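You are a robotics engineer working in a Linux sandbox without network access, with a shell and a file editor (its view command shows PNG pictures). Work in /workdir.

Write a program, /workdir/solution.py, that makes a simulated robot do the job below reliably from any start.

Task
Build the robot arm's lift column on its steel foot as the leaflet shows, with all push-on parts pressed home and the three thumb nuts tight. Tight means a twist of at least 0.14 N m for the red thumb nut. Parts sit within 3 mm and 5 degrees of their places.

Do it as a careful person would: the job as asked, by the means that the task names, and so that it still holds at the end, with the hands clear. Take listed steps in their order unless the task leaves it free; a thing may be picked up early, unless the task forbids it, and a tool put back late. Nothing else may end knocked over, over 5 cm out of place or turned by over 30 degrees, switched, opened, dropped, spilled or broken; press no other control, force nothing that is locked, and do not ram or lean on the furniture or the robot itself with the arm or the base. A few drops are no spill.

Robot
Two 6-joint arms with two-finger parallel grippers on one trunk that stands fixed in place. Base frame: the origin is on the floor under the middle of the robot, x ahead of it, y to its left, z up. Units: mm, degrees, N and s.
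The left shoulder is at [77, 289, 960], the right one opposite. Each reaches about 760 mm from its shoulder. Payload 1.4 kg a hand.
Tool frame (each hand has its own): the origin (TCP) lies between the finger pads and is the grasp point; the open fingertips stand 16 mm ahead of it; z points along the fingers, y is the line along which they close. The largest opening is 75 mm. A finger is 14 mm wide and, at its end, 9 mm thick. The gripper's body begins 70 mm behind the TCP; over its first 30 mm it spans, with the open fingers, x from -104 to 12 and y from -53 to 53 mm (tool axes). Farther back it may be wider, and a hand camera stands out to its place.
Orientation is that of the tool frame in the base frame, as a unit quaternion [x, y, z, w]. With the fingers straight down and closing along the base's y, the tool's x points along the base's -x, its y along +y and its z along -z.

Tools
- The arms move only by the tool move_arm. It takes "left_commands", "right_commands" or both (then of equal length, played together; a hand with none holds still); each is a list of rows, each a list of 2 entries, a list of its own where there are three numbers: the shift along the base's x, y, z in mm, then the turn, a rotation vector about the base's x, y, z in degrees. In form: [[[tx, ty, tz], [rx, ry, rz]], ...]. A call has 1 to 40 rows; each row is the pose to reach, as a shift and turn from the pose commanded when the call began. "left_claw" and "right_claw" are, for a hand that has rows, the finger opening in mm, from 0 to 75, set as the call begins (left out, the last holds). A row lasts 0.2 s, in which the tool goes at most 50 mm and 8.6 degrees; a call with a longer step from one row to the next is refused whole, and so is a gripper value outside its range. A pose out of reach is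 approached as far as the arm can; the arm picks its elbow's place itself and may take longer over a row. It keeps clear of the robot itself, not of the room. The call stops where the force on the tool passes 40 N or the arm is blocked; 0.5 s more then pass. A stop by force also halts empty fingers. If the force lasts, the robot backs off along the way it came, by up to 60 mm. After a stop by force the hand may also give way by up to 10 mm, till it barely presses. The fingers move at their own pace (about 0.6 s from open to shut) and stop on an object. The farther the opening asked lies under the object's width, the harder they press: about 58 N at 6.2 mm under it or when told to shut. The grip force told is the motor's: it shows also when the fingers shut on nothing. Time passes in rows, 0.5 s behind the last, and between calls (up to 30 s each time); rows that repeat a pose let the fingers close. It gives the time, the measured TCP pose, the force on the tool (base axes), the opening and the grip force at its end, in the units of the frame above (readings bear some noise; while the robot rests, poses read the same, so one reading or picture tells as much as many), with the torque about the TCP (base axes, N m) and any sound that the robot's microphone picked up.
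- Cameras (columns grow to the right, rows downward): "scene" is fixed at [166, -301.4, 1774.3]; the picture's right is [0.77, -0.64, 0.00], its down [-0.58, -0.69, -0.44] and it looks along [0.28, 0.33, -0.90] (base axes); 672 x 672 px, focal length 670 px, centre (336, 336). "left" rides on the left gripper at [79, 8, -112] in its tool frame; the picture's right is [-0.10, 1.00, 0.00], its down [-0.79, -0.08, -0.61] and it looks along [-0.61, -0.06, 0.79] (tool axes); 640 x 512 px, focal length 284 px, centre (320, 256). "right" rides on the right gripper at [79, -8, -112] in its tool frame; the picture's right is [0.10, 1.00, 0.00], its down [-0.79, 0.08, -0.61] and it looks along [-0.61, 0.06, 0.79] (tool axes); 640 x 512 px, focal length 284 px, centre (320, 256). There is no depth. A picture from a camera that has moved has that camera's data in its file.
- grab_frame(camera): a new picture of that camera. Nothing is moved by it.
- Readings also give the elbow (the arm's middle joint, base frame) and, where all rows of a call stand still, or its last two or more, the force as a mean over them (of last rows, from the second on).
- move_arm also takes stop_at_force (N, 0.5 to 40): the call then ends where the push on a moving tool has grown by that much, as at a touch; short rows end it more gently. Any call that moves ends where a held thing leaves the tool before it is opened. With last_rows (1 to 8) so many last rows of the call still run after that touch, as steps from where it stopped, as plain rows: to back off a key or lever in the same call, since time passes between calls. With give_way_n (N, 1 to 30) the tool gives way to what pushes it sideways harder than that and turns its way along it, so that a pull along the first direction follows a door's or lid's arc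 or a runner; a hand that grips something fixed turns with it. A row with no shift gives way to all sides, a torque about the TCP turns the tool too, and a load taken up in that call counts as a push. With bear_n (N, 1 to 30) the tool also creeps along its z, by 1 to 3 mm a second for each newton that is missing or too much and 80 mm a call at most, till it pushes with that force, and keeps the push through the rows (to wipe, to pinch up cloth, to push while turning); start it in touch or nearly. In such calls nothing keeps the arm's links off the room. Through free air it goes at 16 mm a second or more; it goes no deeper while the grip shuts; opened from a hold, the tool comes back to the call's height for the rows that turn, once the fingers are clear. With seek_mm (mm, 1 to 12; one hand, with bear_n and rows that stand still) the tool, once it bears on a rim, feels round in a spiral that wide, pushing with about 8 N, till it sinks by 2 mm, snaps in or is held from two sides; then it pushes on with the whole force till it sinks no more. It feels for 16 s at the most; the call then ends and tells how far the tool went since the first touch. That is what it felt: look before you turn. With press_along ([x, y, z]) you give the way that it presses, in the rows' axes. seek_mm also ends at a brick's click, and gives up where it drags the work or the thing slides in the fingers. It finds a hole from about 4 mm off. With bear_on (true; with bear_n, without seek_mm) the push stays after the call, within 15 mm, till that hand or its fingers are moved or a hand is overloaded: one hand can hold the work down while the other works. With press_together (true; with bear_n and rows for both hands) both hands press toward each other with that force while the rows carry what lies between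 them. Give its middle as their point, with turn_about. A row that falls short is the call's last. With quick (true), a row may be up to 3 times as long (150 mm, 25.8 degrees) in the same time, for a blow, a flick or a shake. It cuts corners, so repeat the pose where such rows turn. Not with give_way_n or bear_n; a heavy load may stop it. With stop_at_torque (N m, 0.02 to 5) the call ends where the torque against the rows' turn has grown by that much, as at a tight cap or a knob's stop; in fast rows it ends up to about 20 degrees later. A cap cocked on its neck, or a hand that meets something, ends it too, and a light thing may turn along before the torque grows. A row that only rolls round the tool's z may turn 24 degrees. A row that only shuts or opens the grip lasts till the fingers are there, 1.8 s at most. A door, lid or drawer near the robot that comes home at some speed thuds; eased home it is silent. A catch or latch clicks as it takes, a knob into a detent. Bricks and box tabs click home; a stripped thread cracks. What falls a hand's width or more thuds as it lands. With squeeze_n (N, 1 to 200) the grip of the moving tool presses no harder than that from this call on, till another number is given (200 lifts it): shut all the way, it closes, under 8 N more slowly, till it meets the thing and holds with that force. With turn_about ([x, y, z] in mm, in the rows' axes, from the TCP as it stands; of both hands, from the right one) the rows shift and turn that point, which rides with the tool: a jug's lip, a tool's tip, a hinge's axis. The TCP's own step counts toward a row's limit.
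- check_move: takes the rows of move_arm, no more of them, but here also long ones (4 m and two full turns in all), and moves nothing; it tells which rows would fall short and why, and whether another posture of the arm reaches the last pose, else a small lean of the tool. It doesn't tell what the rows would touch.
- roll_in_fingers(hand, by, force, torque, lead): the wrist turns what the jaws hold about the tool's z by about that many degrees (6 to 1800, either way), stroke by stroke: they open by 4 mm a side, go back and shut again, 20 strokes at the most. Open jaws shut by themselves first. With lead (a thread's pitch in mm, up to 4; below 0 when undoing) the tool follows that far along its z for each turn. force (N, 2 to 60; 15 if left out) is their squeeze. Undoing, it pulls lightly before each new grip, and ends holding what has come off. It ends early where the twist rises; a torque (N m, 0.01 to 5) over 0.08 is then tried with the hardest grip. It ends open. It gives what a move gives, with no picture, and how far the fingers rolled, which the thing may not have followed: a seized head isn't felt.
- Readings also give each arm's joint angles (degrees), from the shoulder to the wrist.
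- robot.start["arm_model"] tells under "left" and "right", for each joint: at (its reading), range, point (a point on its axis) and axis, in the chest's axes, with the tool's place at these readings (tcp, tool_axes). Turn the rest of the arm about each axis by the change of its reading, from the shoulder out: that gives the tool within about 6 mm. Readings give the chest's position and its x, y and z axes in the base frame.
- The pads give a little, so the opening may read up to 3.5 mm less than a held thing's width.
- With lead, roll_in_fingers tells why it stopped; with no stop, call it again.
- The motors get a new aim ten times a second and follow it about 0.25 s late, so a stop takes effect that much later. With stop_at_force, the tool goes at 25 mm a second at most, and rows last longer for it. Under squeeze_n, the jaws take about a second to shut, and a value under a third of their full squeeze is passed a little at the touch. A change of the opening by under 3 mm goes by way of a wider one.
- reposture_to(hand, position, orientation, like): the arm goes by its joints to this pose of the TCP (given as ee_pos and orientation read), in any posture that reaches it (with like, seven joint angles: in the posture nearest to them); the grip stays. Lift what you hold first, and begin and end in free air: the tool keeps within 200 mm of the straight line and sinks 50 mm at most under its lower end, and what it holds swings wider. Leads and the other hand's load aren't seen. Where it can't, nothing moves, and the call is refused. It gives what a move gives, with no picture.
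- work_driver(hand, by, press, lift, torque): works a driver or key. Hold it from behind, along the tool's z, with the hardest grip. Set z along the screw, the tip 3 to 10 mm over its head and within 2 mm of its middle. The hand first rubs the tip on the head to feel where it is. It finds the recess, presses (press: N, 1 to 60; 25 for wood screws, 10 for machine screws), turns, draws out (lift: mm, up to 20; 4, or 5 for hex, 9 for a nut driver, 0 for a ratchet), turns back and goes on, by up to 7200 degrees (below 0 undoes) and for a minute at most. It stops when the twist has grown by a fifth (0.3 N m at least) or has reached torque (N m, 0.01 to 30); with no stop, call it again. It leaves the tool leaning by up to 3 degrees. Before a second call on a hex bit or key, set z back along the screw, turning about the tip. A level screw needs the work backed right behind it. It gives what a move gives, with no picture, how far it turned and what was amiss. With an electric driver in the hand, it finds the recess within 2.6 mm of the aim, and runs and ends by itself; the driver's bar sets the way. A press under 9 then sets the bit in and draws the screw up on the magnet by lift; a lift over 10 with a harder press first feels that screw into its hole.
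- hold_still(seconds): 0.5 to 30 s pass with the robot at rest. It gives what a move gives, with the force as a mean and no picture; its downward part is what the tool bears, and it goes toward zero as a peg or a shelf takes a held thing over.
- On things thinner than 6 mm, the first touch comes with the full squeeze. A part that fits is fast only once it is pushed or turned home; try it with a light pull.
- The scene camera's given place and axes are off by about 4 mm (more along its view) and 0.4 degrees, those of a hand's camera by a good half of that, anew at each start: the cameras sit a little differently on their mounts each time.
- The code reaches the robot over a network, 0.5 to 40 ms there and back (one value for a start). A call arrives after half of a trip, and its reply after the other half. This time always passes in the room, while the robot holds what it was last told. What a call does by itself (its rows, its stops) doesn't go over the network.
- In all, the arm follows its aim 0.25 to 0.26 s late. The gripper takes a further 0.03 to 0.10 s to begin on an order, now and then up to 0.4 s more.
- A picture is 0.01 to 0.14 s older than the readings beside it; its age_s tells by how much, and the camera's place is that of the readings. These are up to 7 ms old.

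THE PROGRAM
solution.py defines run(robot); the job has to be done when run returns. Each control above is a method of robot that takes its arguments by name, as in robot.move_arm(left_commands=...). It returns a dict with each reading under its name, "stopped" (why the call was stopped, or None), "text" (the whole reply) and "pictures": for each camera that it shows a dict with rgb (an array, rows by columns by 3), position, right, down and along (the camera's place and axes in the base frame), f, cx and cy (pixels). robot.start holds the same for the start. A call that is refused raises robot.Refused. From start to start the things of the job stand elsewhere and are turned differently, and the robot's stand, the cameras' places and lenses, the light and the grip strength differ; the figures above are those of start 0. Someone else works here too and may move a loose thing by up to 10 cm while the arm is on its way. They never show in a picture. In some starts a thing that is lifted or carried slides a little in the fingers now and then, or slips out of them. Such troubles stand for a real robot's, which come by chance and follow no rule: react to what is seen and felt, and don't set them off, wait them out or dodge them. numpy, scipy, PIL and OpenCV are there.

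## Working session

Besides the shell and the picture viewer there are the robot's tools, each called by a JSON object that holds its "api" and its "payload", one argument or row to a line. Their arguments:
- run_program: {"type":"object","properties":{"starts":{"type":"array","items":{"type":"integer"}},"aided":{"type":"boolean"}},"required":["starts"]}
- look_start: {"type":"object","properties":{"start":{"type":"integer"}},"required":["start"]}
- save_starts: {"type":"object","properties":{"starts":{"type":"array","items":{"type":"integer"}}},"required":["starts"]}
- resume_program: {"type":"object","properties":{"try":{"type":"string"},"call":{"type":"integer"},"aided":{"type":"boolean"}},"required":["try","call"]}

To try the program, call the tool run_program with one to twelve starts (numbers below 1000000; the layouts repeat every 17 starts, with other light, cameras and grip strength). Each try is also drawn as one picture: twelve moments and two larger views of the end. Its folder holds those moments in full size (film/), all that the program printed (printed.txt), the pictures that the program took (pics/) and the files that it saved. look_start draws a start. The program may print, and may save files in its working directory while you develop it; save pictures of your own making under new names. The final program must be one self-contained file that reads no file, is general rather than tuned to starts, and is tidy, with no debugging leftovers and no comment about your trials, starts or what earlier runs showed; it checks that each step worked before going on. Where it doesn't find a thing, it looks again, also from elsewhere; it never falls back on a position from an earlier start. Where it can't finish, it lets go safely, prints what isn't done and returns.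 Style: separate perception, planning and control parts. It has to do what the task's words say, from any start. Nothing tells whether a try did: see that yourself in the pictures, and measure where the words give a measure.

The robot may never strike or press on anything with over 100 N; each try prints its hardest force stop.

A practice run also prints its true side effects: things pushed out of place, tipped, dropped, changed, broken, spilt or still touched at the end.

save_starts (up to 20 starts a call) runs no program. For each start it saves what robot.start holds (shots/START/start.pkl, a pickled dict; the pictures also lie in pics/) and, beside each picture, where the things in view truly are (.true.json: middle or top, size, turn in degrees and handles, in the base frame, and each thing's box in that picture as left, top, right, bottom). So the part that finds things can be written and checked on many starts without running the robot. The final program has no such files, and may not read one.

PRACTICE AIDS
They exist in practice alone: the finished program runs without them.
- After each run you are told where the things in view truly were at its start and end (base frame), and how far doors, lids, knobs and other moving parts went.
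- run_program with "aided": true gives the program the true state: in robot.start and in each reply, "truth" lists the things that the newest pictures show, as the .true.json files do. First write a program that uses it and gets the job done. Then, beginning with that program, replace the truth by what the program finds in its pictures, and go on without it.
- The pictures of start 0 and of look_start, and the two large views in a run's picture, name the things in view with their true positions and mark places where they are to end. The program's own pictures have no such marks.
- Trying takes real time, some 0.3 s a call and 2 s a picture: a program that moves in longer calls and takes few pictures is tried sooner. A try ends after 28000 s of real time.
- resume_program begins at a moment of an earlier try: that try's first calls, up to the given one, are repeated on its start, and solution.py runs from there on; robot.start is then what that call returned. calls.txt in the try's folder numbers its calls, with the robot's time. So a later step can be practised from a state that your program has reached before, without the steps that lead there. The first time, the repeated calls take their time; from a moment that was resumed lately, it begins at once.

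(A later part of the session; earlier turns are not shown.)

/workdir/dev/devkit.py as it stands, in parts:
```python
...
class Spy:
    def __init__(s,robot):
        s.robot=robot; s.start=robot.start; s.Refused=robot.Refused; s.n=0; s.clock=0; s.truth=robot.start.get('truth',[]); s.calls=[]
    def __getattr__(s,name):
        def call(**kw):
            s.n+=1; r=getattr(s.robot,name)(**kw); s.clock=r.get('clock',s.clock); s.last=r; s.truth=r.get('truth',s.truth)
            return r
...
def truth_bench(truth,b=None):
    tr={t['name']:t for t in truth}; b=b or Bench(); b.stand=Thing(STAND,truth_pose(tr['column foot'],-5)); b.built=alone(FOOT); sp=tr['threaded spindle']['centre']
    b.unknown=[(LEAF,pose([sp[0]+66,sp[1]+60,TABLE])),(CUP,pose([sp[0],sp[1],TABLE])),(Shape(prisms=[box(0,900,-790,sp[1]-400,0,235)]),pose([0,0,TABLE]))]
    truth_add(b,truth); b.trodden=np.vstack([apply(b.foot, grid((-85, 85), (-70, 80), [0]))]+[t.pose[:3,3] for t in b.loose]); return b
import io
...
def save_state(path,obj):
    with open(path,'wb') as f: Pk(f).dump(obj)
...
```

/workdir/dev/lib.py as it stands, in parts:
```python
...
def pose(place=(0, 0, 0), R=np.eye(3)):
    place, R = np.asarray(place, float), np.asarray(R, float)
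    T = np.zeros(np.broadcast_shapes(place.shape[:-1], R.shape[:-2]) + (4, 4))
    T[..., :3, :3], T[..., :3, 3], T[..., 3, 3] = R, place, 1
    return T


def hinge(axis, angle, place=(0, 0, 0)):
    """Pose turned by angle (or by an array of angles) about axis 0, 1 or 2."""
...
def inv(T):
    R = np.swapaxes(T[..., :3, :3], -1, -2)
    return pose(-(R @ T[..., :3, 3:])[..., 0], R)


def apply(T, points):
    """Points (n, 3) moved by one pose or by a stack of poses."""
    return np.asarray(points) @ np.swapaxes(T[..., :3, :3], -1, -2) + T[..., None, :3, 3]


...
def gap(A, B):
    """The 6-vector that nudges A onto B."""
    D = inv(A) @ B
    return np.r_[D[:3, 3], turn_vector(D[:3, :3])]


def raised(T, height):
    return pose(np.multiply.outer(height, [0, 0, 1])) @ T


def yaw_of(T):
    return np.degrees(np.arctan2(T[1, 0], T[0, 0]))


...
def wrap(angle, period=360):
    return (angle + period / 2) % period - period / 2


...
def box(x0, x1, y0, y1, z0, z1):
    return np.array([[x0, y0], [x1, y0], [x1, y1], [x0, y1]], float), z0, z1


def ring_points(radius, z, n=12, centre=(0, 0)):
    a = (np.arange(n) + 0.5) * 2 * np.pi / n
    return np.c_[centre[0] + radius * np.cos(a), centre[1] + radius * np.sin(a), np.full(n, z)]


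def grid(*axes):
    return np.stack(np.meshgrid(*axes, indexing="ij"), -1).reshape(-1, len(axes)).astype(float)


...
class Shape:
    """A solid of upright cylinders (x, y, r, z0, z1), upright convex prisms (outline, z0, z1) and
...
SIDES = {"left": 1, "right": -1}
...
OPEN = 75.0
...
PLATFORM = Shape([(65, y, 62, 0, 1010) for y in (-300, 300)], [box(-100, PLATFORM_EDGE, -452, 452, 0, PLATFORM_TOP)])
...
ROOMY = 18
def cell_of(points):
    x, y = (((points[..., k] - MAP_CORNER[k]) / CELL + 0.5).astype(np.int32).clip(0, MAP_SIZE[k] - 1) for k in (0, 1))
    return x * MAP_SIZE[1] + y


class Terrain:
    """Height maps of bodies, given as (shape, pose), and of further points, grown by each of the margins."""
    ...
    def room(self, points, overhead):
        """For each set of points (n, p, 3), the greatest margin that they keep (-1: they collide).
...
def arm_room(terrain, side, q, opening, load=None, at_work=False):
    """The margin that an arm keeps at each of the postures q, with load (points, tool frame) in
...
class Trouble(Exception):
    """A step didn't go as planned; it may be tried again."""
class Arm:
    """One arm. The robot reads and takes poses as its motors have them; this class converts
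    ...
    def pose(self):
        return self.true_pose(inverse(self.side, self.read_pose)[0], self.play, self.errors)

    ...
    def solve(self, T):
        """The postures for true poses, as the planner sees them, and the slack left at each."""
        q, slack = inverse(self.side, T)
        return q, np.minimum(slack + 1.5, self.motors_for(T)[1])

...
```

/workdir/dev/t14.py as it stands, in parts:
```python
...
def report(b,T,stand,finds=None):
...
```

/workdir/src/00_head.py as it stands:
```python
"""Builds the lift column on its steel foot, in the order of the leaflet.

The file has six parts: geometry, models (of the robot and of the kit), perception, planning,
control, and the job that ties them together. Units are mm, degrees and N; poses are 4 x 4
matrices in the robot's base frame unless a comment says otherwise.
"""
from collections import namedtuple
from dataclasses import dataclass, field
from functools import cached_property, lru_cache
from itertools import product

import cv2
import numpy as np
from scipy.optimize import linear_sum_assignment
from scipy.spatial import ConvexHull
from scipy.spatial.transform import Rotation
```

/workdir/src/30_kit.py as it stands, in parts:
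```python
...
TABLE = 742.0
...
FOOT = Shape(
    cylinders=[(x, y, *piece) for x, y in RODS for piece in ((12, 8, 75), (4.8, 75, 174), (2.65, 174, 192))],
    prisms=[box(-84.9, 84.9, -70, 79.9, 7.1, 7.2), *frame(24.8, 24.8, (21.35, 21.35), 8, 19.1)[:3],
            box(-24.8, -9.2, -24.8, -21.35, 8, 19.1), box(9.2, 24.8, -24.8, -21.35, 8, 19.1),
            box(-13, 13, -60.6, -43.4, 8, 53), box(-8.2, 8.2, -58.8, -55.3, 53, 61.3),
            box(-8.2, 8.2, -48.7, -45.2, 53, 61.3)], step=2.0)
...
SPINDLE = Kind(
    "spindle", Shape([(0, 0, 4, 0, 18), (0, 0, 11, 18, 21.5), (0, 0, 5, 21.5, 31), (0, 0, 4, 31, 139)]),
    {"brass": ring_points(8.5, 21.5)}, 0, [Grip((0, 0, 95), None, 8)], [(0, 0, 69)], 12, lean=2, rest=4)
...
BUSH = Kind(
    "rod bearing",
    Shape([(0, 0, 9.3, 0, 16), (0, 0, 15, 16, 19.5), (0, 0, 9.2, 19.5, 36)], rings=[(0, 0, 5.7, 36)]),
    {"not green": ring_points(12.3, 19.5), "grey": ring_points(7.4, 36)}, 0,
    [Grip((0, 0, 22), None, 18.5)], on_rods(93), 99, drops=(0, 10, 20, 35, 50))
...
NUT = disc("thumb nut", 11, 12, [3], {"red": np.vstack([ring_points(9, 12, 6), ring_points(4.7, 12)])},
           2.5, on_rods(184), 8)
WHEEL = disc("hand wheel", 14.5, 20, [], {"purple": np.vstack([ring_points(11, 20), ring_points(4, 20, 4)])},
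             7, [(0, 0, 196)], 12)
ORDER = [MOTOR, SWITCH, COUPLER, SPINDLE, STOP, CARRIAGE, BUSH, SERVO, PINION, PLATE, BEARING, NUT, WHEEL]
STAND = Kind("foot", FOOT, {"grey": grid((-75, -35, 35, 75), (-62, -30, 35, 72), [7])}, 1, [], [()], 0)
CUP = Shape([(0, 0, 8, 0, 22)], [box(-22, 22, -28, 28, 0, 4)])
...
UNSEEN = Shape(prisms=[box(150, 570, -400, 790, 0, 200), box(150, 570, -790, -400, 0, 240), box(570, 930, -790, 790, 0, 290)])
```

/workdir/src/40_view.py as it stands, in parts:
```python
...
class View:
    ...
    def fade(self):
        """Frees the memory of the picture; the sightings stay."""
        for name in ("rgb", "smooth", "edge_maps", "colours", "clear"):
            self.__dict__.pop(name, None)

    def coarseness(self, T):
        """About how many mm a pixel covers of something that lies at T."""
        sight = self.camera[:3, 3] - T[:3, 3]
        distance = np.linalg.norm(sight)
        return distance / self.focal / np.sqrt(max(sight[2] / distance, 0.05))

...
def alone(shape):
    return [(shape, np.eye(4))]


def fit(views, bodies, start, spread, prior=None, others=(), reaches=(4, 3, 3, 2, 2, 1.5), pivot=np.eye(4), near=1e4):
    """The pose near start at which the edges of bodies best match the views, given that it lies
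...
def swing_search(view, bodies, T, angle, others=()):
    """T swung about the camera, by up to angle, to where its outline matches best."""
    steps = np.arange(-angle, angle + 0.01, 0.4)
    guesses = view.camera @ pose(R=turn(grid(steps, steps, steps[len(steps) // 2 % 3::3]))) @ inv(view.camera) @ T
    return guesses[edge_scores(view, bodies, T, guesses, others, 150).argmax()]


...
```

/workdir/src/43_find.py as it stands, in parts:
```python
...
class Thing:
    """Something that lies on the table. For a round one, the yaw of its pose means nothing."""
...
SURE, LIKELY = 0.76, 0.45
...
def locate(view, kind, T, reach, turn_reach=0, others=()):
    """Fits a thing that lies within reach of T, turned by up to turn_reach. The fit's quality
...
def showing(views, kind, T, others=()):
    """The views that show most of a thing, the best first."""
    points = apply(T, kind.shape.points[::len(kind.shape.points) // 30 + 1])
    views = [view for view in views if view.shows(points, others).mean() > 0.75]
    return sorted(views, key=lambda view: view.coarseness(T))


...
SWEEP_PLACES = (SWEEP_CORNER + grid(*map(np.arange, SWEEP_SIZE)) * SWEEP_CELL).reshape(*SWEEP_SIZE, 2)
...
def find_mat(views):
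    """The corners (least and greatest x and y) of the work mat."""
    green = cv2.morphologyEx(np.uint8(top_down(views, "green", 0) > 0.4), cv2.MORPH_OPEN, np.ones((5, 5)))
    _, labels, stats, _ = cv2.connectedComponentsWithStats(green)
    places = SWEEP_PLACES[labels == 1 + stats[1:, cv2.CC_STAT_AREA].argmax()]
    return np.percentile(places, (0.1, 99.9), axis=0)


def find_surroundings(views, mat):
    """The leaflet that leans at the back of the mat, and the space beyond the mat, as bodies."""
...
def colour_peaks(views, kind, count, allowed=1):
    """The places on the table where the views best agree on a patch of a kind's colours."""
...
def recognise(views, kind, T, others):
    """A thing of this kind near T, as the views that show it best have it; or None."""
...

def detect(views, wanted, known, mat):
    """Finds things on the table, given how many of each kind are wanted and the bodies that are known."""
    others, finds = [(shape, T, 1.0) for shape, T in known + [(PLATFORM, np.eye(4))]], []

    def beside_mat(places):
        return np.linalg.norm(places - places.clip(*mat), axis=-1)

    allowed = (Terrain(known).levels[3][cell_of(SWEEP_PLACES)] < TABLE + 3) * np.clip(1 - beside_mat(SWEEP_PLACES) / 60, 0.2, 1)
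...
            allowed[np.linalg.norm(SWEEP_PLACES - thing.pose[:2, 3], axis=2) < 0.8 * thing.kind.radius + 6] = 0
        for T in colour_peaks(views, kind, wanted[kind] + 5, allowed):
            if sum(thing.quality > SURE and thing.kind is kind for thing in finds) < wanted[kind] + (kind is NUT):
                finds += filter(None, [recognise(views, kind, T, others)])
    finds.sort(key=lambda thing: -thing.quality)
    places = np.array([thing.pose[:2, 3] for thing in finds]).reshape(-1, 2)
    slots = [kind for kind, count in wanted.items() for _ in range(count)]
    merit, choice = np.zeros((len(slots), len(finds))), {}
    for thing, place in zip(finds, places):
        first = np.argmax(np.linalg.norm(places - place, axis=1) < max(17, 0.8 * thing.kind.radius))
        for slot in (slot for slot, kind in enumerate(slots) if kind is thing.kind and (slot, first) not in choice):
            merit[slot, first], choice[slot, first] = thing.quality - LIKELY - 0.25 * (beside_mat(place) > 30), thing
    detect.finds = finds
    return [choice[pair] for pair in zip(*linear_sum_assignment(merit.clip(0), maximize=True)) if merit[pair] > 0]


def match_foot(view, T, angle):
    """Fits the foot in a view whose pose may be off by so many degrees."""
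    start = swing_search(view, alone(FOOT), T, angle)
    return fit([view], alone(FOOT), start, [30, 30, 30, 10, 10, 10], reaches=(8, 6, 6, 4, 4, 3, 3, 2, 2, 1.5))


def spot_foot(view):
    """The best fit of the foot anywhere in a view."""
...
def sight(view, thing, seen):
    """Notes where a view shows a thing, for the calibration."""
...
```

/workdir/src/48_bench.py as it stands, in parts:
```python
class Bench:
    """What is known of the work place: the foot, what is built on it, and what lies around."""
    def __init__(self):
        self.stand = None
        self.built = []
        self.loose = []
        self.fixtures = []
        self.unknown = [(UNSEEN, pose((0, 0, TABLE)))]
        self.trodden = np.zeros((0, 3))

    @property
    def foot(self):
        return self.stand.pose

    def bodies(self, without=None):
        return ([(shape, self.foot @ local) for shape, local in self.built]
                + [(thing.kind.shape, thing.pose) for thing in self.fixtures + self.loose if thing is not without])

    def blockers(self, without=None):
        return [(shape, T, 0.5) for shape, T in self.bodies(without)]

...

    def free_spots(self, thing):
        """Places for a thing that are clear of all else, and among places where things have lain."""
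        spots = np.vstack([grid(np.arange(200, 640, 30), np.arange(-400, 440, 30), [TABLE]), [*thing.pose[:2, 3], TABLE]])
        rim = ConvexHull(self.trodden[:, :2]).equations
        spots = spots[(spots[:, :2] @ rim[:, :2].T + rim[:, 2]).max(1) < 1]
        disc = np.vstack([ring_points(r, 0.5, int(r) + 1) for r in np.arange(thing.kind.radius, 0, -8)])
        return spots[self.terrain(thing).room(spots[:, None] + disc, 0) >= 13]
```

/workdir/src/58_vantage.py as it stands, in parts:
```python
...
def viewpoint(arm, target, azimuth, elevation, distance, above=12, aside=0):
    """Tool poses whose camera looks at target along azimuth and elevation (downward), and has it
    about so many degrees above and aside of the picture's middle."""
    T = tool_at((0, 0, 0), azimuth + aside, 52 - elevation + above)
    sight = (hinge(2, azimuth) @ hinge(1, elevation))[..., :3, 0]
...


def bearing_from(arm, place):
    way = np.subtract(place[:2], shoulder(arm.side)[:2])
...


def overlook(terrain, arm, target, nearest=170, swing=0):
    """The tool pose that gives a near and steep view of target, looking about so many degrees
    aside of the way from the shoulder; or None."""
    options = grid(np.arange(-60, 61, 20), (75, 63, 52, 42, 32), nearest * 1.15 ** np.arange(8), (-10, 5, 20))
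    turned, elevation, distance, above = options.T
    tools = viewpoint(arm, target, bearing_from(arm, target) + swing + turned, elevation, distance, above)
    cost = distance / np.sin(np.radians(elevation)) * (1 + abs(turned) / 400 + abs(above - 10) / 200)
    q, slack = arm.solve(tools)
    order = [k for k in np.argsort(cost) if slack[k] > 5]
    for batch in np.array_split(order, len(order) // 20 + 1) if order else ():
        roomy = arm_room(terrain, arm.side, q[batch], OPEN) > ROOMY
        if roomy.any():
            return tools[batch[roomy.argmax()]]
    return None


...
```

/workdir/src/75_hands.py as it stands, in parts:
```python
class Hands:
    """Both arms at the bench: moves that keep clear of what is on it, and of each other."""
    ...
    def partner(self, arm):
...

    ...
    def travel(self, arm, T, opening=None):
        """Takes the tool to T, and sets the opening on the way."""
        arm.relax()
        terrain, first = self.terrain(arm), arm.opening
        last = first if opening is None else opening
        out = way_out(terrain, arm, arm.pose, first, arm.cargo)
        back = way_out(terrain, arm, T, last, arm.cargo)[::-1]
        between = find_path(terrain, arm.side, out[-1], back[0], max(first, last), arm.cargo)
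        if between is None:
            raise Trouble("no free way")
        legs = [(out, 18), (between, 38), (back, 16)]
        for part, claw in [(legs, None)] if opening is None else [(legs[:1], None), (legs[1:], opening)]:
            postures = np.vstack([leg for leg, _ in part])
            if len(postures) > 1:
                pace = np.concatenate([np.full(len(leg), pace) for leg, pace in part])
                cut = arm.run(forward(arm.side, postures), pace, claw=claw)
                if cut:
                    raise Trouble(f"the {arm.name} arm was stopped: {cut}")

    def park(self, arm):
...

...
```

```bash
cd /workdir; python - <<'EOF'
p='src/43_find.py'; s=open(p).read()
a=s.index('def detect'); b=s.index('    finds.sort(')
s=s[:a]+'''def beside(mat, places):
    return np.linalg.norm(places - places.clip(*mat), axis=-1)


def open_ground(known, mat):
    """A map of how likely each place of the table is to hold a thing that isn't known yet."""
    return (Terrain(known).levels[3][cell_of(SWEEP_PLACES)] < TABLE + 3) * np.clip(1 - beside(mat, SWEEP_PLACES) / 60, 0.2, 1)


def detect(views, wanted, known, mat):
    """Finds things on the table, given how many of each kind are wanted and the bodies that are known."""
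    others, finds = [(shape, T, 1.0) for shape, T in known + [(PLATFORM, np.eye(4))]], []
    ground, allowed = Terrain(known), open_ground(known, mat)
    for kind in sorted(wanted, key=lambda kind: "not green" in kind.spots):
        for thing in (thing for thing in finds if "not green" in kind.spots and thing.quality > SURE):
            allowed[np.linalg.norm(SWEEP_PLACES - thing.pose[:2, 3], axis=2) < 0.8 * thing.kind.radius + 6] = 0
        for T in colour_peaks(views, kind, wanted[kind] + 4, allowed):
            if sum(thing.quality > SURE and thing.kind is kind for thing in finds) < wanted[kind] + (kind is NUT):
                thing = recognise(views, kind, T, others)
                if thing and ground.room(apply(raised(thing.pose, 9), kind.shape.surface * [0.8, 0.8, 0])[None], 0)[0] >= 0:
                    finds.append(thing)
'''+s[b:]
s=s.replace("(beside_mat(place) > 30)","(beside(mat, place) > 30)")
open(p,'w').write(s)
p='src/58_vantage.py'; s=open(p).read()
s=s.replace("(75, 63, 52, 42, 32), nearest * 1.15 ** np.arange(8), (-10, 5, 20))","(85, 75, 63, 52, 42, 32), nearest * 1.13 ** np.arange(9), (5, 15, 25))")
s=s.replace("abs(above - 10) / 200","abs(above - 25) / 100")
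open(p,'w').write(s)
p='src/48_bench.py'; s=open(p).read()
s=s.replace('''        self.fixtures = []
        self.unknown = [(UNSEEN, pose((0, 0, TABLE)))]
        self.trodden = np.zeros((0, 3))
''','''        self.fixtures = []
        self.unseen = [(UNSEEN, pose((0, 0, TABLE)))]
        self.mat = None
''')
s=s.replace('''        return ([(shape, self.foot @ local) for shape, local in self.built]
                + [(thing.kind.shape, thing.pose) for thing in self.fixtures + self.loose if thing is not without])''',
'''        return ([(shape, self.foot @ local) for shape, local in self.built] + self.fixtures
                + [(thing.kind.shape, thing.pose) for thing in self.loose if thing is not without])''')
s=s.replace("self.unknown","self.unseen")
a=s.index('    def free_spots')
s=s[:a]+'''    def free_spots(self, thing):
        """Places on the mat where a thing would be clear of all else."""
        radius = thing.kind.radius
        spots = grid(*(np.arange(low + radius + 8, high - radius - 8, 24) for low, high in self.mat.T), [TABLE])
        spots = np.vstack([spots, [*thing.pose[:2, 3], TABLE]])
        disc = np.vstack([ring_points(r, 0.5, int(r) + 1) for r in np.arange(radius, 0, -8)])
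        return spots[self.terrain(thing).room(spots[:, None] + disc, 0) >= 13]
'''
open(p,'w').write(s)
p='src/30_kit.py'; s=open(p).read()
s+='''LOW_THINGS = Shape(prisms=[box(150, 930, -790, 790, 0, 55)])
'''
open(p,'w').write(s)
EOF
cat > src/80_survey.py <<'EOF'
# ======================================================================================
# Control: looking round
# ======================================================================================

OVERVIEW = [(400, 60), (330, 290), (600, 260), (600, 40), (330, -70)]
FOOT_VIEWS = [(45, 45, 280, 12, -15), (20, 25, 260, 12, 10), (-20, 25, 260, 5, -10), (-45, 45, 280, 12, 15), (80, 55, 290, 0, 0)]


class Scout:
    """Finds out where things are, and keeps the arms calibrated by them."""

    def __init__(self, hands):
        self.hands, self.bench, self.views = hands, hands.bench, []

    def look_from(self, arm, T):
        self.hands.park(self.hands.partner(arm))
        self.hands.travel(arm, T, OPEN)
        return arm.look()

    def look_at(self, target, swing=0, nearest=190, arms=None):
        """A view of target by the nearer arm that can give one, or None."""
        for arm in arms or sorted(self.hands.arms, key=lambda arm: -arm.side * target[1]):
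            T = overlook(self.bench.terrain(), arm, np.array(target), nearest, swing)
            if T is not None:
                with suppress(Trouble):
                    return self.look_from(arm, T)
        return None

    def note(self, view, angle=3, reach=9, without=None):
        """Takes the sightings of the foot and of the known things from a view, and calibrates anew."""
        bench = self.bench
        result = match_foot(view, bench.foot, angle, bench.built)
        if result.quality > 0.5 and result.edges > 250:
            sight(view, bench.stand, result.pose)
        for thing in bench.loose:
            others = bench.blockers(thing)
            if thing is not without and view.coarseness(thing.pose) < 1.6 and showing([view], thing.kind, thing.pose, others):
                result = locate(view, thing.kind, thing.pose, reach, 4, others)
                if result.quality > 0.62:
                    sight(view, thing, result.pose)
        self.views.append(view)

    def calibrate(self):
        calibrate(self.hands.arms, self.views)

    def find_foot(self):
        """Takes an overview from high up, and finds the foot in it."""
        views = []
        for swing in (0, 35, -35):
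            fresh = [self.look_at((x, y * arm.side, TABLE), swing, arms=[arm]) for arm in self.hands.arms for x, y in OVERVIEW]
            views += filter(None, fresh)
            for view in filter(None, fresh):
                result = spot_foot(view)
                if result and result.quality > 0.55 and result.edges > 500:
                    self.bench.stand = Thing(STAND, hinge(2, yaw_of(result.pose), (*result.pose[:2, 3], TABLE)))
                    self.bench.built = alone(FOOT)
                    return views
        raise Trouble("the foot can't be found")

    def survey(self):
        bench = self.bench
        overview = self.find_foot()
        for view in overview:
            self.note(view, 8)
        self.calibrate()
        self.map_surroundings(overview)
        wanted = {kind: len(kind.seats) for kind in ORDER}
        doubtful = self.adopt(detect(overview, wanted, bench.bodies(), bench.mat), SURE)
        self.keep_clear(doubtful, wanted)
        views = list(overview)
        for arm in self.hands.arms[::-1]:
            terrain, bearing = bench.terrain(), bearing_from(arm, bench.foot[:3, 3])
            for swing, *more in FOOT_VIEWS:
                T = viewpoint(arm, bench.foot[:3, 3] + [0, 0, 90], bearing + swing, *more)
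                q, slack = arm.solve(T)
                if slack > 4 and arm_room(terrain, arm.side, q, OPEN)[0] > ROOMY:
                    with suppress(Trouble):
                        views.append(self.look_from(arm, T))
                        self.note(views[-1], 4, 14)
            self.calibrate()
        self.gather(wanted, views, doubtful)
        self.map_surroundings(overview)
        bench.fixtures += [(CUP, raised(thing.pose, -SPINDLE.rest)) for thing in bench.loose if thing.kind is SPINDLE]
        for view in views:
            view.fade()

    def map_surroundings(self, views):
        self.bench.mat = find_mat(views)
        leaflet, self.beyond = find_surroundings(views, self.bench.mat)
        self.bench.fixtures, self.bench.unseen = [leaflet], [self.beyond]

    def missing(self, wanted):
        counts = {kind: count - sum(thing.kind is kind for thing in self.bench.loose) for kind, count in wanted.items()}
        return {kind: count for kind, count in counts.items() if count > 0}

    def adopt(self, things, least):
        """Takes the things of at least this quality as known, and returns the others."""
        for thing in (thing for thing in things if thing.quality >= least):
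            self.bench.loose.append(thing)
            for view, T in thing.seen:
                sight(view, thing, T)
        self.calibrate()
        return [thing for thing in things if thing.quality < least]

    def keep_clear(self, doubtful, wanted):
        """Makes the arms keep clear of whatever may be one of the things that aren't known yet."""
        missing, table = self.missing(wanted), pose((0, 0, TABLE))
        self.bench.unseen = [self.beyond] + [(thing.kind.shape, thing.pose) for thing in doubtful]
        self.bench.unseen += [(LOW_THINGS, table)] * bool(missing)
        if SPINDLE in missing and not any(thing.kind is SPINDLE for thing in doubtful):
            self.bench.unseen.append((LOW_THINGS, raised(table, 90)))

    def gather(self, wanted, views, doubtful=(), hints=()):
        """Looks on, from near and from several sides, till so many loose things of each kind are known."""
        bench = self.bench
        for attempt, (swing, least) in enumerate(((0, 0.72), (45, 0.62), (-45, 0.55), (0, 0.5))):
            missing = self.missing(wanted)
            if not missing:
                break
            self.keep_clear(doubtful, wanted)
            targets = [*hints, *(thing.pose for thing in doubtful)]
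            allowed = open_ground(bench.bodies() + [(thing.kind.shape, thing.pose) for thing in doubtful], bench.mat)
            for kind, count in missing.items():
                if views and sum(thing.kind is kind and thing.quality > 0.58 for thing in doubtful) < count:
                    targets += colour_peaks(views, kind, count + 1, allowed)
            if attempt == 2:
                targets += list(pose(grid(*(np.linspace(low + 50, high - 50, 4) for low, high in bench.mat.T), [TABLE])))
            fresh = []
            for T in sorted(targets, key=lambda T: T[1, 3]):
                if not any(view.coarseness(T) < 0.95 for view in showing(fresh, BUSH, T, bench.blockers())):
                    fresh += filter(None, [self.look_at(T[:3, 3], swing)])
            for view in fresh:
                self.note(view, 3, 12)
            self.calibrate()
            views += fresh
            doubtful = self.adopt(detect(views, missing, bench.bodies(), bench.mat), least)
        self.bench.unseen = [self.beyond]
EOF
python - <<'EOF'
p='/workdir/src/43_find.py'; s=open(p).read()
s=s.replace('''def match_foot(view, T, angle):
    """Fits the foot in a view whose pose may be off by so many degrees."""
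    start = swing_search(view, alone(FOOT), T, angle)
    return fit([view], alone(FOOT), start, [30, 30, 30, 10, 10, 10], reaches=(8, 6, 6, 4, 4, 3, 3, 2, 2, 1.5))''',
'''def match_foot(view, T, angle, bodies=alone(FOOT)):
    """Fits the foot, with what is built on it, in a view whose pose may be off by so many degrees."""
    start = swing_search(view, bodies, T, angle)
    return fit([view], bodies, start, [30, 30, 30, 10, 10, 10], reaches=(8, 6, 4, 4, 3, 2, 2, 1.5))''')
open(p,'w').write(s)
p='/workdir/src/00_head.py'; s=open(p).read()
s=s.replace("from collections import namedtuple\n","from collections import namedtuple\nfrom contextlib import suppress\n")
open(p,'w').write(s)
p='/workdir/src/75_hands.py'; s=open(p).read()
s=s.replace('''        last = first if opening is None else opening
''','''        opening = None if opening is None or abs(opening - first) < 1 else opening
        last = first if opening is None else opening
''')
open(p,'w').write(s)
p='/workdir/dev/devkit.py'; s=open(p).read()
s=s.replace("b.unknown=","b.unseen=").replace("b.trodden=np.vstack([apply(b.foot, grid((-85, 85), (-70, 80), [0]))]+[t.pose[:3,3] for t in b.loose]);","b.mat=np.array([[-290,-269],[250,379]])+sp[:2];")
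s=s.replace("s.truth=r.get('truth',s.truth)","s.truth=r.get('truth',s.truth); s.all+=r.get('truth',[]) if name=='grab_frame' else []").replace("s.calls=[]","s.all=list(s.truth)")
s+='''def report(b,T,stand,every=False):
    G=stand.pose@inv(b.foot); out=[]; tr=[(x.kind,G@x.pose) for x in b.loose]; ds=[]
    for t in T:
        d=[(np.linalg.norm(P[:2,3]-t.pose[:2,3]),wrap(yaw_of(P)-yaw_of(t.pose),360/max(k.symmetry,1))*bool(k.symmetry)) for k,P in tr if k is t.kind]
        d=min(d) if d else (-1,0); other=[k.name[:6] for k,P in tr if k is not t.kind and np.linalg.norm(P[:2,3]-t.pose[:2,3])<15]
        o=f'{t.kind.name[:4]} {t.quality*100:.0f}'+(f' {d[0]:.0f}' if 0<=d[0]<15 else ' ?' if t.kind in (NUT,WHEEL) and not other else f' FALSE{other}{t.pose[:2,3].round()}')+(f'/{d[1]:.0f}' if abs(d[1])>4 else '')
        if every or t.quality<SURE or 'F' in o or '/' in o: out.append(o)
        if 0<=d[0]<15: ds.append(d[0])
    print('  ',len(T),'; '.join(out),'| err',np.round(np.percentile(ds or [0],(50,100)),1))
    m=[(k.name,P[:2,3].round().tolist()) for k,P in tr if not any(t.kind is k and np.linalg.norm(P[:2,3]-t.pose[:2,3])<15 for t in T)]
    if m: print('   missed:',m)
'''
open(p,'w').write(s)
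EOF
cat > dev/exp6.py <<'EOF'
def run(robot):
    sys.stdout=open('log.txt','w',buffering=1); robot=Spy(robot); L=[]; t0=time.process_time()
    arms=[Arm(robot,h) for h in SIDES]; b=Bench(); H=Hands(robot,arms,b); S=Scout(H)
    look0=Arm.look; adopt0=Scout.adopt
    def look(a):
        v=look0(a); L.append(dict(hand=a.name,tag='',pic=robot.last['pictures'][a.name],read=a.read_pose,play=a.play)); return v
    def adopt(s,things,least):
        r=adopt0(s,things,least); print('views',len(L),'t',robot.clock,'cpu',round(time.process_time()-t0),'doubt',[(t.kind.name[:5],round(t.quality,2)) for t in r],'missing',[k.name[:5] for k in s.missing({k:len(k.seats) for k in ORDER})]); return r
    Arm.look=look; Scout.adopt=adopt
    try:
        S.survey(); report(truth_bench(robot.all),b.loose,b.stand)
        for a in arms: print(a.errors[:12])
        print(gap(truth_bench(robot.all).foot,b.foot))
    except Exception: traceback.print_exc(file=sys.stdout)
    pickle.dump(dict(start=robot.start,log=L,truth=robot.all),open('log.pkl','wb')); print(len(L),robot.n,robot.clock)
    Arm.look=look0; Scout.adopt=adopt0; save_state('state0.pkl',(S,robot.n))
EOF
cd dev; python build.py devkit exp6; python -c "import sys; sys.path.insert(0,'..'); import solution"
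```

```text
(no output)
```

{"api": "run_program", "payload": {
  "starts": [34,37,39,43,35],
  "aided": true
}}

```text
start 34: the program ran to its end; ended at 113 s after 45 calls; force stops 0; side effects: none; picture: runs/013_start34/film.png
truly, at the start (base frame, mm): column foot middle [466.0, 6.0, 838.0], turned -88.0 degrees; stepper motor middle [588.0, -143.0, 772.0], turned -139.0 degrees; orange carriage middle [417.0, 242.0, 751.0], turned -90.0 degrees; blue micro servo middle [602.0, -253.0, 758.0], turned -34.0 degrees; white top plate middle [565.0, 267.0, 749.0], turned 76.0 degrees; red-sealed ball bearing middle [564.0, -203.0, 746.0], turned 175.0 degrees; black bump stop middle [322.0, -51.0, 750.0], turned -122.0 degrees; flanged rod bearing middle [477.0, -120.0, 760.0], turned -152.0 degrees; black bump stop middle [420.0, -153.0, 750.0], turned 142.0 degrees; flanged rod bearing middle [366.0, -204.0, 760.0], turned 5.0 degrees; black bump stop middle [547.0, -289.0, 750.0], turned 106.0 degrees; flanged rod bearing middle [326.0, 20.0, 760.0], turned -108.0 degrees; blue shaft coupler middle [335.0, 110.0, 754.0], turned -172.0 degrees; threaded spindle middle [593.0, -45.0, 815.0], turned -90.0 degrees; limit switch module middle [521.0, -187.0, 755.0], turned 90.0 degrees; yellow pinion middle [432.0, -272.0, 749.0], turned 13.0 degrees
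truly, at the end (base frame, mm): column foot middle [466.0, 6.0, 838.0], turned -88.0 degrees; stepper motor middle [588.0, -143.0, 772.0], turned -139.0 degrees; orange carriage middle [417.0, 242.0, 751.0], turned -90.0 degrees; blue micro servo middle [602.0, -253.0, 758.0], turned -34.0 degrees; white top plate middle [565.0, 267.0, 749.0], turned 76.0 degrees; red-sealed ball bearing middle [564.0, -203.0, 746.0], turned 175.0 degrees; black bump stop middle [322.0, -51.0, 750.0], turned -122.0 degrees; flanged rod bearing middle [477.0, -120.0, 760.0], turned -152.0 degrees; black bump stop middle [420.0, -153.0, 750.0], turned 142.0 degrees; flanged rod bearing middle [366.0, -204.0, 760.0], turned 5.0 degrees; black bump stop middle [547.0, -289.0, 750.0], turned 106.0 degrees; flanged rod bearing middle [326.0, 20.0, 760.0], turned -108.0 degrees; blue shaft coupler middle [335.0, 110.0, 754.0], turned -172.0 degrees; threaded spindle middle [593.0, -45.0, 815.0], turned -90.0 degrees; limit switch module middle [521.0, -187.0, 755.0], turned 90.0 degrees; yellow pinion middle [432.0, -272.0, 749.0], turned 13.0 degrees

start 37: the program ran to its end; ended at 94 s after 40 calls; force stops 0; side effects: none; picture: runs/013_start37/film.png
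truly, at the start (base frame, mm): column foot middle [286.0, 44.0, 838.0], turned -93.0 degrees; stepper motor middle [426.0, 81.0, 772.0], turned 123.0 degrees; orange carriage middle [239.0, 251.0, 751.0], turned 102.0 degrees; blue micro servo middle [424.0, -302.0, 758.0], turned -12.0 degrees; white top plate middle [426.0, 227.0, 749.0], turned -90.0 degrees; red-sealed ball bearing middle [442.0, -190.0, 746.0], turned 120.0 degrees; black bump stop middle [362.0, -320.0, 750.0], turned 137.0 degrees; flanged rod bearing middle [197.0, -275.0, 760.0], turned -63.0 degrees; black bump stop middle [280.0, -114.0, 750.0], turned 11.0 degrees; flanged rod bearing middle [254.0, -260.0, 760.0], turned -12.0 degrees; black bump stop middle [297.0, -312.0, 750.0], turned -37.0 degrees; flanged rod bearing middle [369.0, -91.0, 760.0], turned 91.0 degrees; blue shaft coupler middle [261.0, -177.0, 754.0], turned -107.0 degrees; threaded spindle middle [443.0, -45.0, 815.0], turned -90.0 degrees; yellow pinion middle [219.0, -79.0, 749.0], turned 128.0 degrees; purple hand wheel middle [381.0, -172.0, 752.0], turned 100.0 degrees
truly, at the end (base frame, mm): column foot middle [286.0, 44.0, 838.0], turned -93.0 degrees; stepper motor middle [426.0, 81.0, 772.0], turned 123.0 degrees; orange carriage middle [239.0, 251.0, 751.0], turned 102.0 degrees; blue micro servo middle [424.0, -302.0, 758.0], turned -12.0 degrees; white top plate middle [426.0, 227.0, 749.0], turned -90.0 degrees; red-sealed ball bearing middle [442.0, -190.0, 746.0], turned 120.0 degrees; black bump stop middle [362.0, -320.0, 750.0], turned 137.0 degrees; flanged rod bearing middle [197.0, -275.0, 760.0], turned -63.0 degrees; black bump stop middle [280.0, -114.0, 750.0], turned 11.0 degrees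; flanged rod bearing middle [254.0, -260.0, 760.0], turned -12.0 degrees; black bump stop middle [297.0, -312.0, 750.0], turned -37.0 degrees; flanged rod bearing middle [369.0, -91.0, 760.0], turned 91.0 degrees; blue shaft coupler middle [261.0, -177.0, 754.0], turned -107.0 degrees; threaded spindle middle [443.0, -45.0, 815.0], turned -90.0 degrees; yellow pinion middle [219.0, -79.0, 749.0], turned 128.0 degrees; purple hand wheel middle [381.0, -172.0, 752.0], turned 100.0 degrees

start 39: the program ran to its end; ended at 211 s after 92 calls; force stops 0; side effects: none; picture: runs/013_start39/film.png
truly, at the start (base frame, mm): column foot middle [378.0, -66.0, 838.0], turned 93.0 degrees; stepper motor middle [418.0, -281.0, 772.0], turned 159.0 degrees; orange carriage middle [347.0, 179.0, 751.0], turned 109.0 degrees; blue micro servo middle [487.0, -245.0, 758.0], turned -156.0 degrees; white top plate middle [519.0, 185.0, 749.0], turned -90.0 degrees; red-sealed ball bearing middle [468.0, -194.0, 746.0], turned -81.0 degrees; black bump stop middle [357.0, -355.0, 750.0], turned -6.0 degrees; flanged rod bearing middle [367.0, 52.0, 760.0], turned 176.0 degrees; black bump stop middle [547.0, -197.0, 750.0], turned 130.0 degrees; flanged rod bearing middle [550.0, -343.0, 760.0], turned -108.0 degrees; black bump stop middle [283.0, -368.0, 750.0], turned 167.0 degrees; flanged rod bearing middle [466.0, -343.0, 760.0], turned 85.0 degrees; blue shaft coupler middle [298.0, -241.0, 754.0], turned 13.0 degrees; threaded spindle middle [543.0, -95.0, 815.0], turned -90.0 degrees; limit switch module middle [357.0, -283.0, 755.0], turned 83.0 degrees; yellow pinion middle [519.0, -292.0, 749.0], turned 58.0 degrees
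truly, at the end (base frame, mm): column foot middle [378.0, -66.0, 838.0], turned 93.0 degrees; stepper motor middle [418.0, -281.0, 772.0], turned 159.0 degrees; orange carriage middle [347.0, 179.0, 751.0], turned 109.0 degrees; blue micro servo middle [487.0, -245.0, 758.0], turned -156.0 degrees; white top plate middle [519.0, 185.0, 749.0], turned -90.0 degrees; red-sealed ball bearing middle [468.0, -194.0, 746.0], turned -81.0 degrees; black bump stop middle [357.0, -355.0, 750.0], turned -6.0 degrees; flanged rod bearing middle [367.0, 52.0, 760.0], turned 176.0 degrees; black bump stop middle [547.0, -197.0, 750.0], turned 130.0 degrees; flanged rod bearing middle [550.0, -343.0, 760.0], turned -108.0 degrees; black bump stop middle [283.0, -368.0, 750.0], turned 167.0 degrees; flanged rod bearing middle [466.0, -343.0, 760.0], turned 85.0 degrees; blue shaft coupler middle [298.0, -241.0, 754.0], turned 13.0 degrees; threaded spindle middle [543.0, -95.0, 815.0], turned -90.0 degrees; limit switch module middle [357.0, -283.0, 755.0], turned 83.0 degrees; yellow pinion middle [519.0, -292.0, 749.0], turned 58.0 degrees

start 43: the program ran to its end; ended at 137 s after 57 calls; force stops 0; side effects: none; picture: runs/013_start43/film.png
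truly, at the start (base frame, mm): column foot middle [353.0, 175.0, 838.0], turned -89.0 degrees; stepper motor middle [503.0, 236.0, 772.0], turned -97.0 degrees; orange carriage middle [286.0, 376.0, 751.0], turned -110.0 degrees; blue micro servo middle [291.0, 52.0, 758.0], turned -130.0 degrees; white top plate middle [456.0, 364.0, 749.0], turned -100.0 degrees; red-sealed ball bearing middle [482.0, 168.0, 746.0], turned -2.0 degrees; black bump stop middle [253.0, -90.0, 750.0], turned 172.0 degrees; flanged rod bearing middle [617.0, -100.0, 760.0], turned 57.0 degrees; black bump stop middle [384.0, -150.0, 750.0], turned -87.0 degrees; flanged rod bearing middle [397.0, 36.0, 760.0], turned 45.0 degrees; black bump stop middle [310.0, -107.0, 750.0], turned 37.0 degrees; flanged rod bearing middle [240.0, 172.0, 760.0], turned -175.0 degrees; blue shaft coupler middle [432.0, -55.0, 754.0], turned -87.0 degrees; threaded spindle middle [493.0, 105.0, 815.0], turned -90.0 degrees; limit switch module middle [235.0, 123.0, 755.0], turned 144.0 degrees; yellow pinion middle [520.0, -110.0, 749.0], turned 176.0 degrees
truly, at the end (base frame, mm): column foot middle [353.0, 175.0, 838.0], turned -89.0 degrees; stepper motor middle [494.0, 293.0, 772.0], turned -99.0 degrees; orange carriage middle [286.0, 376.0, 751.0], turned -110.0 degrees; blue micro servo middle [291.0, 52.0, 758.0], turned -130.0 degrees; white top plate middle [456.0, 364.0, 749.0], turned -100.0 degrees; red-sealed ball bearing middle [482.0, 168.0, 746.0], turned -2.0 degrees; black bump stop middle [253.0, -90.0, 750.0], turned 172.0 degrees; flanged rod bearing middle [617.0, -100.0, 760.0], turned 57.0 degrees; black bump stop middle [384.0, -150.0, 750.0], turned -87.0 degrees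; flanged rod bearing middle [397.0, 36.0, 760.0], turned 45.0 degrees; black bump stop middle [310.0, -107.0, 750.0], turned 37.0 degrees; flanged rod bearing middle [240.0, 172.0, 760.0], turned -175.0 degrees; blue shaft coupler middle [432.0, -55.0, 754.0], turned -87.0 degrees; threaded spindle middle [493.0, 105.0, 815.0], turned -90.0 degrees; limit switch module middle [235.0, 123.0, 755.0], turned 144.0 degrees; yellow pinion middle [520.0, -110.0, 749.0], turned 176.0 degrees

start 35: the program ran to its end; ended at 244 s after 111 calls; force stops 0; side effects: none; picture: runs/013_start35/film.png
truly, at the start (base frame, mm): column foot middle [352.0, -16.0, 838.0], turned -87.0 degrees; stepper motor middle [503.0, 81.0, 772.0], turned -90.0 degrees; orange carriage middle [316.0, 212.0, 751.0], turned 165.0 degrees; blue micro servo middle [446.0, -291.0, 758.0], turned 83.0 degrees; white top plate middle [481.0, 240.0, 749.0], turned -90.0 degrees; red-sealed ball bearing middle [438.0, -201.0, 746.0], turned 16.0 degrees; black bump stop middle [499.0, -261.0, 750.0], turned -119.0 degrees; flanged rod bearing middle [331.0, -187.0, 760.0], turned 14.0 degrees; black bump stop middle [235.0, 86.0, 750.0], turned 79.0 degrees; flanged rod bearing middle [312.0, -305.0, 760.0], turned -38.0 degrees; black bump stop middle [439.0, -148.0, 750.0], turned 143.0 degrees; flanged rod bearing middle [243.0, -297.0, 760.0], turned 5.0 degrees; blue shaft coupler middle [257.0, -243.0, 754.0], turned -141.0 degrees; threaded spindle middle [493.0, -45.0, 815.0], turned -90.0 degrees; limit switch module middle [239.0, -64.0, 755.0], turned 16.0 degrees; yellow pinion middle [504.0, -204.0, 749.0], turned 81.0 degrees
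truly, at the end (base frame, mm): column foot middle [352.0, -16.0, 838.0], turned -87.0 degrees; stepper motor middle [503.0, 81.0, 772.0], turned -90.0 degrees; orange carriage middle [316.0, 212.0, 751.0], turned 165.0 degrees; blue micro servo middle [446.0, -291.0, 758.0], turned 83.0 degrees; white top plate middle [481.0, 240.0, 749.0], turned -90.0 degrees; red-sealed ball bearing middle [438.0, -201.0, 746.0], turned 16.0 degrees; black bump stop middle [499.0, -261.0, 750.0], turned -119.0 degrees; black bump stop middle [235.0, 86.0, 750.0], turned 79.0 degrees; flanged rod bearing middle [312.0, -305.0, 760.0], turned -38.0 degrees; black bump stop middle [439.0, -148.0, 750.0], turned 143.0 degrees; flanged rod bearing middle [243.0, -297.0, 760.0], turned 5.0 degrees; blue shaft coupler middle [257.0, -243.0, 754.0], turned -141.0 degrees; threaded spindle middle [493.0, -45.0, 815.0], turned -90.0 degrees; yellow pinion middle [504.0, -204.0, 749.0], turned 81.0 degrees; purple hand wheel middle [626.0, -272.0, 752.0], turned -18.0 degrees; red thumb nut middle [472.0, -4.0, 748.0], turned -120.0 degrees
```

```bash
cd /workdir/runs; tail -n 20 013_*/log.txt
```

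```text
==> 013_start34/log.txt <==
views 10 t 31.6 cpu 28 doubt [('rod b', np.float64(0.58)), ('rod b', np.float64(0.58))] missing ['rod b']
views 17 t 101.8 cpu 40 doubt [('rod b', np.float64(0.71)), ('rod b', np.float64(0.64))] missing ['rod b']
views 19 t 112.8 cpu 43 doubt [] missing []
   19  | err [1.4 2.8]
[ 0.15  0.31 -0.08 -0.57  0.03  1.97  5.32  0.78  0.28  0.11 -0.79  0.  ]
[ 0.59 -0.16 -0.33 -3.42 -1.25 -2.15 -5.28 -0.83  2.6  -0.1  -0.07  0.  ]
[-1.15  8.38  0.    0.    0.   -0.11]
19 45 112.8

==> 013_start35/log.txt <==
views 10 t 31.7 cpu 23 doubt [('spind', np.float64(0.72)), ('rod b', np.float64(0.68)), ('rod b', np.float64(0.66)), ('ball ', np.float64(0.55)), ('hand ', np.float64(0.76))] missing ['spind', 'rod b', 'ball ', 'hand ']
views 26 t 122.3 cpu 42 doubt [('spind', np.float64(0.67)), ('rod b', np.float64(0.68)), ('ball ', np.float64(0.69)), ('hand ', np.float64(0.71))] missing ['spind', 'rod b', 'ball ', 'hand ']
views 32 t 155.6 cpu 53 doubt [] missing ['rod b']
views 49 t 227.6 cpu 73 doubt [] missing ['rod b']
views 51 t 244.4 cpu 80 doubt [] missing ['rod b']
   17 spin 66 0; ball 69 0; hand 68 1 | err [0.5 1.5]
   missed: [('rod bearing', [314.0, -306.0]), ('rod bearing', [245.0, -298.0])]
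[-0.72  0.53 -0.01 -0.6   1.48  3.59  0.72  1.61  1.43  0.17 -0.97 -0.  ]
[ 0.67  0.76 -0.03 -0.51 -1.98 -3.82 -0.81 -1.71  1.3   0.05 -1.11  0.  ]
[ 1.03  2.26  0.    0.    0.   -0.1 ]
51 111 244.4

==> 013_start37/log.txt <==
views 10 t 32.2 cpu 24 doubt [('stepp', np.float64(0.73)), ('limit', np.float64(0.61)), ('rod b', np.float64(0.76)), ('rod b', np.float64(0.59)), ('ball ', np.float64(0.65))] missing ['stepp', 'limit', 'rod b', 'ball ']
views 17 t 94.0 cpu 40 doubt [] missing []
   19 step 74 1; limi 76 1; ball 73 1 | err [0.6 3.1]
[ 0.06  0.52  0.18  2.35 -0.45  1.51  4.12  1.   -1.34  0.05 -0.96  0.  ]
[ 0.62  0.89  0.52 -0.16 -1.08  0.84 -4.26 -0.98  1.06 -0.29 -1.55  0.  ]
[ 1.1  -7.47  0.    0.    0.   -0.07]
17 40 94.0

==> 013_start39/log.txt <==
views 10 t 31.1 cpu 28 doubt [('stepp', np.float64(0.7)), ('limit', np.float64(0.71)), ('spind', np.float64(0.7)), ('rod b', np.float64(0.7)), ('ball ', np.float64(0.66))] missing ['stepp', 'limit', 'spind', 'rod b', 'ball ']
views 19 t 84.9 cpu 45 doubt [('stepp', np.float64(0.7)), ('ball ', np.float64(0.68))] missing ['stepp', 'rod b', 'ball ']
views 23 t 118.6 cpu 60 doubt [] missing ['rod b']
views 40 t 194.9 cpu 79 doubt [] missing ['rod b']
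views 42 t 211.0 cpu 85 doubt [] missing ['rod b']
   17 step 70 1; ball 74 1 | err [2.1 2.9]
   missed: [('rod bearing', [552.0, -343.0]), ('rod bearing', [468.0, -344.0])]
[-0.34  0.11  0.26  0.43  0.7   0.84  2.63 -1.17 -0.43  0.13 -0.7  -0.  ]
[ 0.63  0.14  0.58 -1.5  -1.88  1.43 -2.77  1.15  2.96 -0.16 -0.57  0.  ]
[-1.69  1.07  0.    0.    0.    0.56]
42 92 211.0

==> 013_start43/log.txt <==
views 10 t 30.7 cpu 26 doubt [('stepp', np.float64(0.72)), ('spind', np.float64(0.69)), ('rod b', np.float64(0.73)), ('rod b', np.float64(0.63)), ('top p', np.float64(0.62)), ('ball ', np.float64(0.62)), ('hand ', np.float64(0.74))] missing ['stepp', 'spind', 'rod b', 'top p', 'ball ', 'hand ']
views 21 t 102.5 cpu 46 doubt [('spind', np.float64(0.64)), ('rod b', np.float64(0.7)), ('ball ', np.float64(0.7)), ('hand ', np.float64(0.7))] missing ['spind', 'rod b', 'ball ', 'hand ']
views 25 t 136.7 cpu 53 doubt [] missing []
   19 step 73 1; spin 73 1; rod  70 1; ball 72 0; hand 63 ? | err [0.7 2. ]
   missed: [('stepper motor', [483.0, 296.0])]
[-0.37 -0.1   0.12  3.09  1.65 -0.64 -1.33  1.85 -2.2   0.07 -0.63 -0.  ]
[ 0.16  0.47  0.31  2.24  1.91 -0.96  1.23 -1.87  0.44 -0.22 -0.91  0.  ]
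[ -4.46 -14.17   0.     0.     0.     0.52]
25 57 136.7
```

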